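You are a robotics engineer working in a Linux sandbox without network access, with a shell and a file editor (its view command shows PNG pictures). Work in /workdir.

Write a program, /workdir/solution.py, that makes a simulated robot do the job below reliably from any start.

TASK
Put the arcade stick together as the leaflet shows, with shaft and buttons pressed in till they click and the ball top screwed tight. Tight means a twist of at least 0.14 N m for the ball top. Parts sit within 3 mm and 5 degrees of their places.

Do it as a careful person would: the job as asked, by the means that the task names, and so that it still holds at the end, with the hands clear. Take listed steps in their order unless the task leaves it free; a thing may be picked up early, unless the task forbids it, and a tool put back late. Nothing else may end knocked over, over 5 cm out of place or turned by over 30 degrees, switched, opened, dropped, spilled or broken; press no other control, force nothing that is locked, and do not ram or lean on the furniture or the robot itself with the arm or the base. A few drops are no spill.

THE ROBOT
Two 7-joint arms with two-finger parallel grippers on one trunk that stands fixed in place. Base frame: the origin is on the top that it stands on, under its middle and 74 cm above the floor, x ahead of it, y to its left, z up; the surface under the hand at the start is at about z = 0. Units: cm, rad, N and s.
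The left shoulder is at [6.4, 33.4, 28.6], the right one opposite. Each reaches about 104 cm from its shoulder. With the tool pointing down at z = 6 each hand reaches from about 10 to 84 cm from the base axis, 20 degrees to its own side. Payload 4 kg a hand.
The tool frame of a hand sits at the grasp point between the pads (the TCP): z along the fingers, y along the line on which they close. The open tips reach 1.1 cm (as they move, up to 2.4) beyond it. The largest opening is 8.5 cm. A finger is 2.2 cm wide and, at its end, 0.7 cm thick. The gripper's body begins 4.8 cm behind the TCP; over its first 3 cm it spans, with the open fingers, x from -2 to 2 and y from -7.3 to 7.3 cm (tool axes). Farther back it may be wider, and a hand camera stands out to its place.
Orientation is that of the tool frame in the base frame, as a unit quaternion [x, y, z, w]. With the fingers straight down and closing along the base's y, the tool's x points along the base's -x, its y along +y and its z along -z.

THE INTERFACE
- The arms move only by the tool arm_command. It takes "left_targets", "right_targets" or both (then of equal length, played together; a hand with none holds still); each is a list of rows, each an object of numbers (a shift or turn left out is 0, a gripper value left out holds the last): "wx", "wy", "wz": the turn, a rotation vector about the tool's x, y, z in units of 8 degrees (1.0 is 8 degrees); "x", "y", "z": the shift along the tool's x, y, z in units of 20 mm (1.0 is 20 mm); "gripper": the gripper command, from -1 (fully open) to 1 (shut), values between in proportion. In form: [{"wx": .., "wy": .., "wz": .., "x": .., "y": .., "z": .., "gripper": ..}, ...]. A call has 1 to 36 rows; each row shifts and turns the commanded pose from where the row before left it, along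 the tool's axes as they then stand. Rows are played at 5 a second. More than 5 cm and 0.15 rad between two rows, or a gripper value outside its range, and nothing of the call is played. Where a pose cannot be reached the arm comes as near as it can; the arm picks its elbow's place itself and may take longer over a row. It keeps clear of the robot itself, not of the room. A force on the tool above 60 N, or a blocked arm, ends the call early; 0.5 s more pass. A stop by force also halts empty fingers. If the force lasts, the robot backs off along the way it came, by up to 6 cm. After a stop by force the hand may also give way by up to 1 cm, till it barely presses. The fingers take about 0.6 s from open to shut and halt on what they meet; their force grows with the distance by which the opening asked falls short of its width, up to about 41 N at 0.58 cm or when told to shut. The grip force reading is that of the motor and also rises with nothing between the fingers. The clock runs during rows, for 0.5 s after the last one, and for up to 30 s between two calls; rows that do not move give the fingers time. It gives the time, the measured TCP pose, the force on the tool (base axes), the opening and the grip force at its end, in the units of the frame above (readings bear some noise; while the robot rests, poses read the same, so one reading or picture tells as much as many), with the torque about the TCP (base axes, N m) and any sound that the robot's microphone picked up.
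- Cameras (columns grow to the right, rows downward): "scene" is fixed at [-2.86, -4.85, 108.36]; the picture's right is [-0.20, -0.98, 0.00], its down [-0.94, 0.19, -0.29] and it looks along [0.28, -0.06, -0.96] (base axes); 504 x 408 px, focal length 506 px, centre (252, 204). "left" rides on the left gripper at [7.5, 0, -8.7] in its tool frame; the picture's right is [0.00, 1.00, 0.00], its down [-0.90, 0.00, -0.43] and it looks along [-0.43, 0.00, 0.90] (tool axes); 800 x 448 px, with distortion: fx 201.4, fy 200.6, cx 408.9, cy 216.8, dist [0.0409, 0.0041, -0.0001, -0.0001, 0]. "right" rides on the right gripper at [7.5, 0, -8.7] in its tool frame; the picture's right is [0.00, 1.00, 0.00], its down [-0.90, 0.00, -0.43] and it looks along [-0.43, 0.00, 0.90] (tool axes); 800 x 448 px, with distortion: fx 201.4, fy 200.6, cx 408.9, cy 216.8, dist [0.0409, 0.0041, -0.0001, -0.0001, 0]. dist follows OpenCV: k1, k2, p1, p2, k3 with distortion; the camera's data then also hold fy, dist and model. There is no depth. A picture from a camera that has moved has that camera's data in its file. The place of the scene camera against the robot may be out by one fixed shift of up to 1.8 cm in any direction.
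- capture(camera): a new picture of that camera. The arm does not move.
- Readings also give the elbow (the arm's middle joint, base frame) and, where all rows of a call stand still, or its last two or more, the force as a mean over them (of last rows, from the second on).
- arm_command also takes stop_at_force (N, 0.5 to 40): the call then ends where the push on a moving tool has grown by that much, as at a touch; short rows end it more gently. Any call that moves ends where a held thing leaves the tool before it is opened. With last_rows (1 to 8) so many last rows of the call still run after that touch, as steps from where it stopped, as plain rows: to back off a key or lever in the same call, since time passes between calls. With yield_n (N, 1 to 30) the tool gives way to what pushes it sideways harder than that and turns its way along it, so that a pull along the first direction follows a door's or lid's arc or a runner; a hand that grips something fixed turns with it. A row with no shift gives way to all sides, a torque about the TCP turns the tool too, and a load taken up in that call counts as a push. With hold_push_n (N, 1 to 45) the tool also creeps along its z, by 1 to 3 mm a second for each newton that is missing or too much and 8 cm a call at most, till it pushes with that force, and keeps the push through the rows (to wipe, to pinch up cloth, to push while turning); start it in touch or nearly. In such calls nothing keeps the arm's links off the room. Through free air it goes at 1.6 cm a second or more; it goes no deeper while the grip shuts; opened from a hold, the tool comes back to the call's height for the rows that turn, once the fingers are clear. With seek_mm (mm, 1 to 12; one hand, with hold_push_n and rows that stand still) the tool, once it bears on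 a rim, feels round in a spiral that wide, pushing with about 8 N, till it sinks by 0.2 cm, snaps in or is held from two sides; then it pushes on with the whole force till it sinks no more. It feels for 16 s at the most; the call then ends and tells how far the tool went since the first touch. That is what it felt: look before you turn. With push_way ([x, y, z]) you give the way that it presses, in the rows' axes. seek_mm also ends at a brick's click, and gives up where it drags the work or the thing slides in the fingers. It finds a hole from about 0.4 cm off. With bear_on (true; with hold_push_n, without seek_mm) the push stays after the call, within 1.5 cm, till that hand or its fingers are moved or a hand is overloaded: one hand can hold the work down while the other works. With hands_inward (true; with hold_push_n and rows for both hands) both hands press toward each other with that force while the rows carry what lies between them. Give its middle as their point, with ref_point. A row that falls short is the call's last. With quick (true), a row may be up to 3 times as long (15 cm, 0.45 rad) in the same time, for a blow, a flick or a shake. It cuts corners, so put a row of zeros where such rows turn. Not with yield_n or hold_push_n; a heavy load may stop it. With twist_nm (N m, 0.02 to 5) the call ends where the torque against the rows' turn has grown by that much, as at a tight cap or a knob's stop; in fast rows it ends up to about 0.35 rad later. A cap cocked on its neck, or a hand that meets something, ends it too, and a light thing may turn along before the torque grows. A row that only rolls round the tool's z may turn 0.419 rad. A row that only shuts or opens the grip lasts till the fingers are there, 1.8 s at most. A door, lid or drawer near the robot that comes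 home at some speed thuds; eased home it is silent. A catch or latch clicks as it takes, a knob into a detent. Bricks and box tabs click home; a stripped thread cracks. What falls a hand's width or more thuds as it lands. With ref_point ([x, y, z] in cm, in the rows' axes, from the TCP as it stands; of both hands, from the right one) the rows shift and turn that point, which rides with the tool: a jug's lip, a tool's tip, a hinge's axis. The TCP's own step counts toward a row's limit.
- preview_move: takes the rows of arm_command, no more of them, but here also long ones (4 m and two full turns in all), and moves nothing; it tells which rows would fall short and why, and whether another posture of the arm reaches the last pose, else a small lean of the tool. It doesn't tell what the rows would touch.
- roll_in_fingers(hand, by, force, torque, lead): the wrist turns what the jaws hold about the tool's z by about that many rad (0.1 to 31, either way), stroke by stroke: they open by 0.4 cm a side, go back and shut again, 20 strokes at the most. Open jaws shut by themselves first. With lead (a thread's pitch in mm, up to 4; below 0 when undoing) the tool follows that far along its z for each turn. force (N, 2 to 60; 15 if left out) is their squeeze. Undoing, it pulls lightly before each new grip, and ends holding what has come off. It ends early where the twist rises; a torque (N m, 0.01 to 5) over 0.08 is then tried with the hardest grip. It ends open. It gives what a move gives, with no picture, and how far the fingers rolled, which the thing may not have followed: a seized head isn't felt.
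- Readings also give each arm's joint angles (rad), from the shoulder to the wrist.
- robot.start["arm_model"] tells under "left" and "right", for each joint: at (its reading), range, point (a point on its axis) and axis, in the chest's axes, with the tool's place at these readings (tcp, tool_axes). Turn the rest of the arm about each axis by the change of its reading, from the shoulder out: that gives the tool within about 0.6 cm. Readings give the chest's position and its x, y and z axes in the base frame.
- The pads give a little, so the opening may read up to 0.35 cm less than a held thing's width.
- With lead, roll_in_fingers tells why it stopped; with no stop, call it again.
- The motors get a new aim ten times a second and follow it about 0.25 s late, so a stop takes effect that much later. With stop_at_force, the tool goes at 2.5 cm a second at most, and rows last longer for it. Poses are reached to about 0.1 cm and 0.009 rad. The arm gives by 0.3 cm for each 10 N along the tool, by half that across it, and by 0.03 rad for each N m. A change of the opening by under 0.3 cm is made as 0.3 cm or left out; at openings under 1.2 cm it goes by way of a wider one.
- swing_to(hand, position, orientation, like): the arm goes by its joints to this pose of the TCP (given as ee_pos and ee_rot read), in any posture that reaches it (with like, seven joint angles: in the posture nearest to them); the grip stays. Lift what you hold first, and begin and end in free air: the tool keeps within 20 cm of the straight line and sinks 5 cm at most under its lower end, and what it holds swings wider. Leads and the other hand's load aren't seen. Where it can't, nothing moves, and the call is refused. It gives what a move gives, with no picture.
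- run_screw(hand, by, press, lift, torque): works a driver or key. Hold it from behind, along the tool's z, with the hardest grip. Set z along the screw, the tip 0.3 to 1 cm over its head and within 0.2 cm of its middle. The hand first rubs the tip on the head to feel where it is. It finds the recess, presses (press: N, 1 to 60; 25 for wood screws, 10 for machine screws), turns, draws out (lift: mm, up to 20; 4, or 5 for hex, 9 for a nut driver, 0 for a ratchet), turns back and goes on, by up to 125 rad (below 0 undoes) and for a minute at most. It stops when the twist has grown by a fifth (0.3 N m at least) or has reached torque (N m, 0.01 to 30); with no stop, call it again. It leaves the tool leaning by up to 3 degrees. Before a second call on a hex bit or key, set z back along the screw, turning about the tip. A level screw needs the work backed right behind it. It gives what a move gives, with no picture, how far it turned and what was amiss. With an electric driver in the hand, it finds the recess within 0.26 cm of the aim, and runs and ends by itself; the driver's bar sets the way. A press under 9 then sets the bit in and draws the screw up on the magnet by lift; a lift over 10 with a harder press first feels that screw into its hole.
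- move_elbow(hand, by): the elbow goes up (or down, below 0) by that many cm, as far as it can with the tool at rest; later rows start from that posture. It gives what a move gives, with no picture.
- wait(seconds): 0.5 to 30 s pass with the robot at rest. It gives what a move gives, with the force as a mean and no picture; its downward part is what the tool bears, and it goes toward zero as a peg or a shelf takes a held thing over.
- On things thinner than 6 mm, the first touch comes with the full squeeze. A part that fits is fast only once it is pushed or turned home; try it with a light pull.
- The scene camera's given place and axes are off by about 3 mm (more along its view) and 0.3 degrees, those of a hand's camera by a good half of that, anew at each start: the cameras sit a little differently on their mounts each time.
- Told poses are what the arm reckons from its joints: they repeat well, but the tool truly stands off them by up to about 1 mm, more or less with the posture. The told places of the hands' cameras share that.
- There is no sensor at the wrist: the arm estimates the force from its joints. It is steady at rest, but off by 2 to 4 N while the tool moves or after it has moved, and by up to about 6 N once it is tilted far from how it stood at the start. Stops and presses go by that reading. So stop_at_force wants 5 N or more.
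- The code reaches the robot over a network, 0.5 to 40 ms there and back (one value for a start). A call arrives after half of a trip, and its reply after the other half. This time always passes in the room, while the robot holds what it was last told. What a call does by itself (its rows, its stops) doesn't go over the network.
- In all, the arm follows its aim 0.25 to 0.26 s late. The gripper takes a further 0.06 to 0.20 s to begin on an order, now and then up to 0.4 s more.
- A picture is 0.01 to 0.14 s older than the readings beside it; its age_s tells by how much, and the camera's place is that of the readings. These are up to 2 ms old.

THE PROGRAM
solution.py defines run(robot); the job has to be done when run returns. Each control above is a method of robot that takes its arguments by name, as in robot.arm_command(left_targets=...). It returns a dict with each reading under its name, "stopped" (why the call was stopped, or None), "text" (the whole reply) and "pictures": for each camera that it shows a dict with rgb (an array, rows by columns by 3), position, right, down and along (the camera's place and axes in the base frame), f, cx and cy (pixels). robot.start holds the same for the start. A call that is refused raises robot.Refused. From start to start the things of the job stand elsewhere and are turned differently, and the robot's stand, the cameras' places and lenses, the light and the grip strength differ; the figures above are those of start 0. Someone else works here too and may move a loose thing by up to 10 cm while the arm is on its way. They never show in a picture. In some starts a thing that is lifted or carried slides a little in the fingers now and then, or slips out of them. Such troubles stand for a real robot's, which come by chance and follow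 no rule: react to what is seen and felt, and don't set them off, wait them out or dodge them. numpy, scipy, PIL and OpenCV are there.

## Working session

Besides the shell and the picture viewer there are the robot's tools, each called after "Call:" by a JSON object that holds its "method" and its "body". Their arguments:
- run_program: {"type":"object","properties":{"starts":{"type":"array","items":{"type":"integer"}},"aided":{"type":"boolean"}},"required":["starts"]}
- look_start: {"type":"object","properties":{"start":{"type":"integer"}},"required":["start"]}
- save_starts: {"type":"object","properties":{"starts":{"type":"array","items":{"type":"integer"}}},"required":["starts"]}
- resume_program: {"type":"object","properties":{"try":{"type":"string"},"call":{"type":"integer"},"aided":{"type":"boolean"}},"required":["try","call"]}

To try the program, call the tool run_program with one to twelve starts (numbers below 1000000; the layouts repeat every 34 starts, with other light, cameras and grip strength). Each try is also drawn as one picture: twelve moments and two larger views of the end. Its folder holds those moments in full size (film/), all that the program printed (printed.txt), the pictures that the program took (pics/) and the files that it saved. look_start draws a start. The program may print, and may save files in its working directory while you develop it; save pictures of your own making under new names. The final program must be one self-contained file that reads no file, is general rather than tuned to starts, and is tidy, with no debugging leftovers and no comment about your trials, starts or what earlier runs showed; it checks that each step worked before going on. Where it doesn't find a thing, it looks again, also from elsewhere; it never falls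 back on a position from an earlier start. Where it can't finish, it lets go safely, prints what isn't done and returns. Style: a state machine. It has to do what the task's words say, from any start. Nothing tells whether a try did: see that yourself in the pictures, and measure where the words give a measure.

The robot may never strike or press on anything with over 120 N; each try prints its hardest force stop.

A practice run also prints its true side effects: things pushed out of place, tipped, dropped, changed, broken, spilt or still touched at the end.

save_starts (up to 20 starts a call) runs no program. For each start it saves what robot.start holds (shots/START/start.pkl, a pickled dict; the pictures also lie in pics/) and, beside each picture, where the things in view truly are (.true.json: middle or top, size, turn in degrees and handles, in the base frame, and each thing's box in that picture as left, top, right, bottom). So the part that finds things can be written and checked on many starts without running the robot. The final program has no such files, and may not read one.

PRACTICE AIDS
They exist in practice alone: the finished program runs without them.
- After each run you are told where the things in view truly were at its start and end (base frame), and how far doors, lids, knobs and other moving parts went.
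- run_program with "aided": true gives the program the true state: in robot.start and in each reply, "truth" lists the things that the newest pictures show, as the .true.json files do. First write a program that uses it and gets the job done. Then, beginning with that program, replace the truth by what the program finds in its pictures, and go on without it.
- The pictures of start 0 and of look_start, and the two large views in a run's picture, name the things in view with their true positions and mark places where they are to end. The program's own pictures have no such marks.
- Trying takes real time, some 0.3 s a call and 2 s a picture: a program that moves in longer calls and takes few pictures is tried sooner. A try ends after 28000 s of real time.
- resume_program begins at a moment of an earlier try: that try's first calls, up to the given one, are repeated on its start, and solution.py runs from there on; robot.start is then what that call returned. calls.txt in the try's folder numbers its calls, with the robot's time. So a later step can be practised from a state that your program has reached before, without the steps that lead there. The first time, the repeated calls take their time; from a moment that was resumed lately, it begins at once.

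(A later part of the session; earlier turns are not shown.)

View /workdir/dev/m035_166.png

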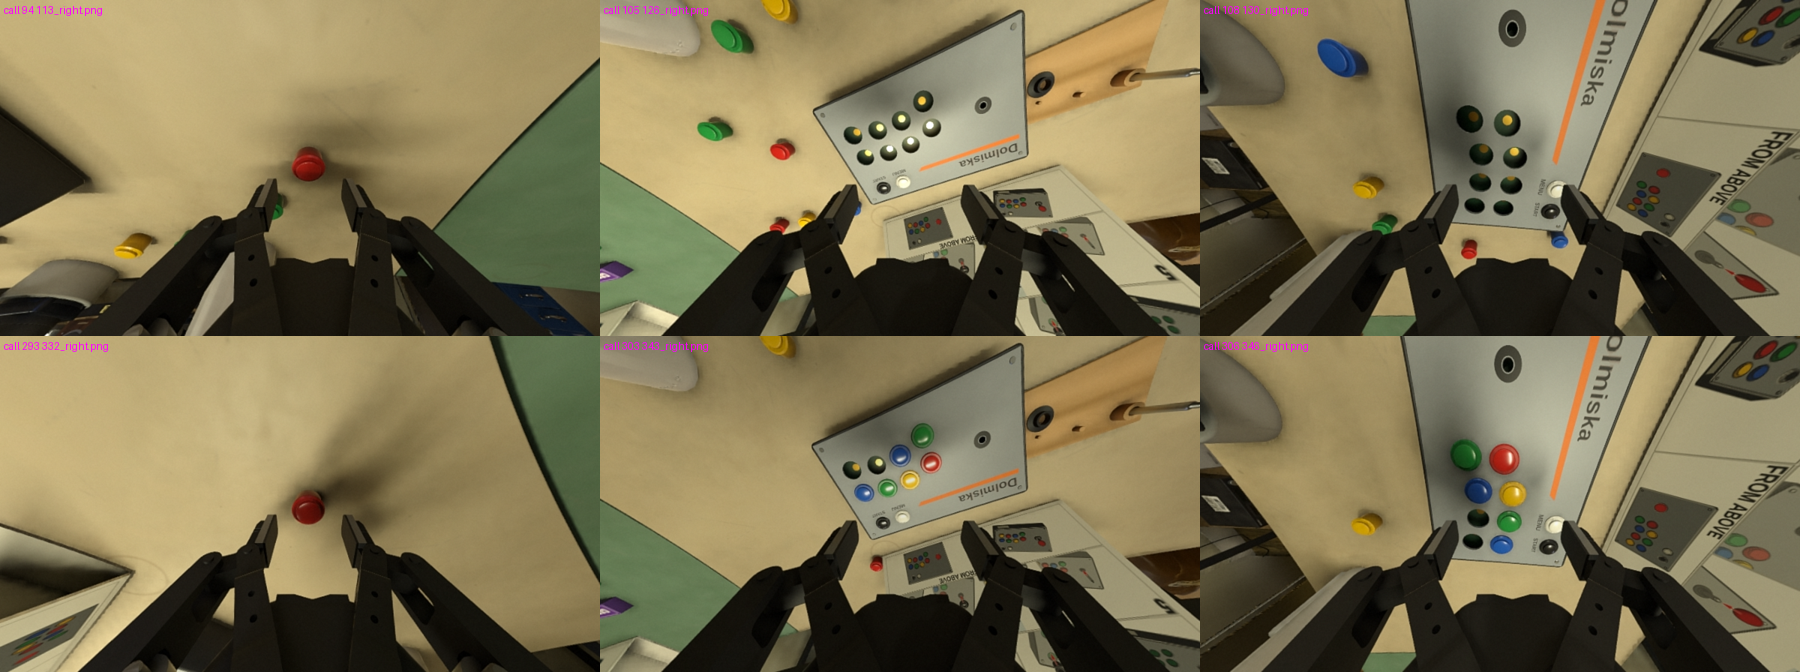

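```bash
cd /workdir; grep -n -i 'truth\|open(\|pickle\|\.json\|imwrite\|debug\|start [0-9]' solution.py; grep -n 'print(' solution.py; grep -n '^import\|^from' solution.py; grep -n -i '0\.35\|TIGHT' solution.py | head -20; for d in runs/035_start*; do md5sum $d/solution.py; done | cut -c1-32 | sort | uniq -c
```

```text
1667:            print(f"Stopping: {reason}")
2164:        print("The arcade stick is put together.")
2169:        print("Not done:", ", ".join(f"{step.colour} {step.shape.name}" for step in STEPS[len(self.scene.fitted):]))
7:import re
8:from collections import Counter, namedtuple
9:from contextlib import suppress
10:from dataclasses import dataclass, replace
11:from enum import Enum, auto
12:from itertools import cycle, islice
14:import cv2
15:import numpy as np
16:from scipy.optimize import least_squares
17:from scipy.spatial.transform import Rotation
124:    play: float = 0.35  # how far the fingers' gap may differ from the width
168:    caught: float = PANEL - 0.35    # from where on it can no longer be stray
461:            steep = (unit(view.eye - world) @ frame.R * facing).sum(1) > 0.35
568:    masks = {"red": (rg > 0.45) & (gb < 0.5), "green": (rg < -0.35) & (gb > 0.05),
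570:    plain = (np.abs(rg) < 0.33) & (gb > -0.42) & (gb < 0.35)
1072:        plain = np.all(np.abs(tint) < (0.07 + 0.45 * glare, 0.1 + 0.35 * glare, 0.55), -1)
1325:        for slack, tight in ((2.2, 0), (1.2, 1.2), (0.7, 3)):
1327:            costs += np.where(unfit, np.inf, extra + tight)
1925:        R = tool_axes(np.arctan2(*(self.part.foot - SHOULDERS[arm.hand])[1::-1]) + span(0.55, 5.75, 1.04), -0.35)
2086:        """Turn the ball top on till it stays tight under a second try."""
2087:        arm, tight = self.arm, 0
2091:            reply = self.link.call("roll_in_fingers", hand=arm.hand, by=6.2, force=20, torque=0.35, lead=1.0)
2092:            tight = tight + 1 if "torque" in str(reply["stopped"]) else 0
2095:            if tight == 2:
2099:        if tight < 2 and self.is_seated():
2100:            raise Stuck("the ball top does not get tight")
     12 ce8d068a9b2e84ab38ab7b5c5e37890f
```

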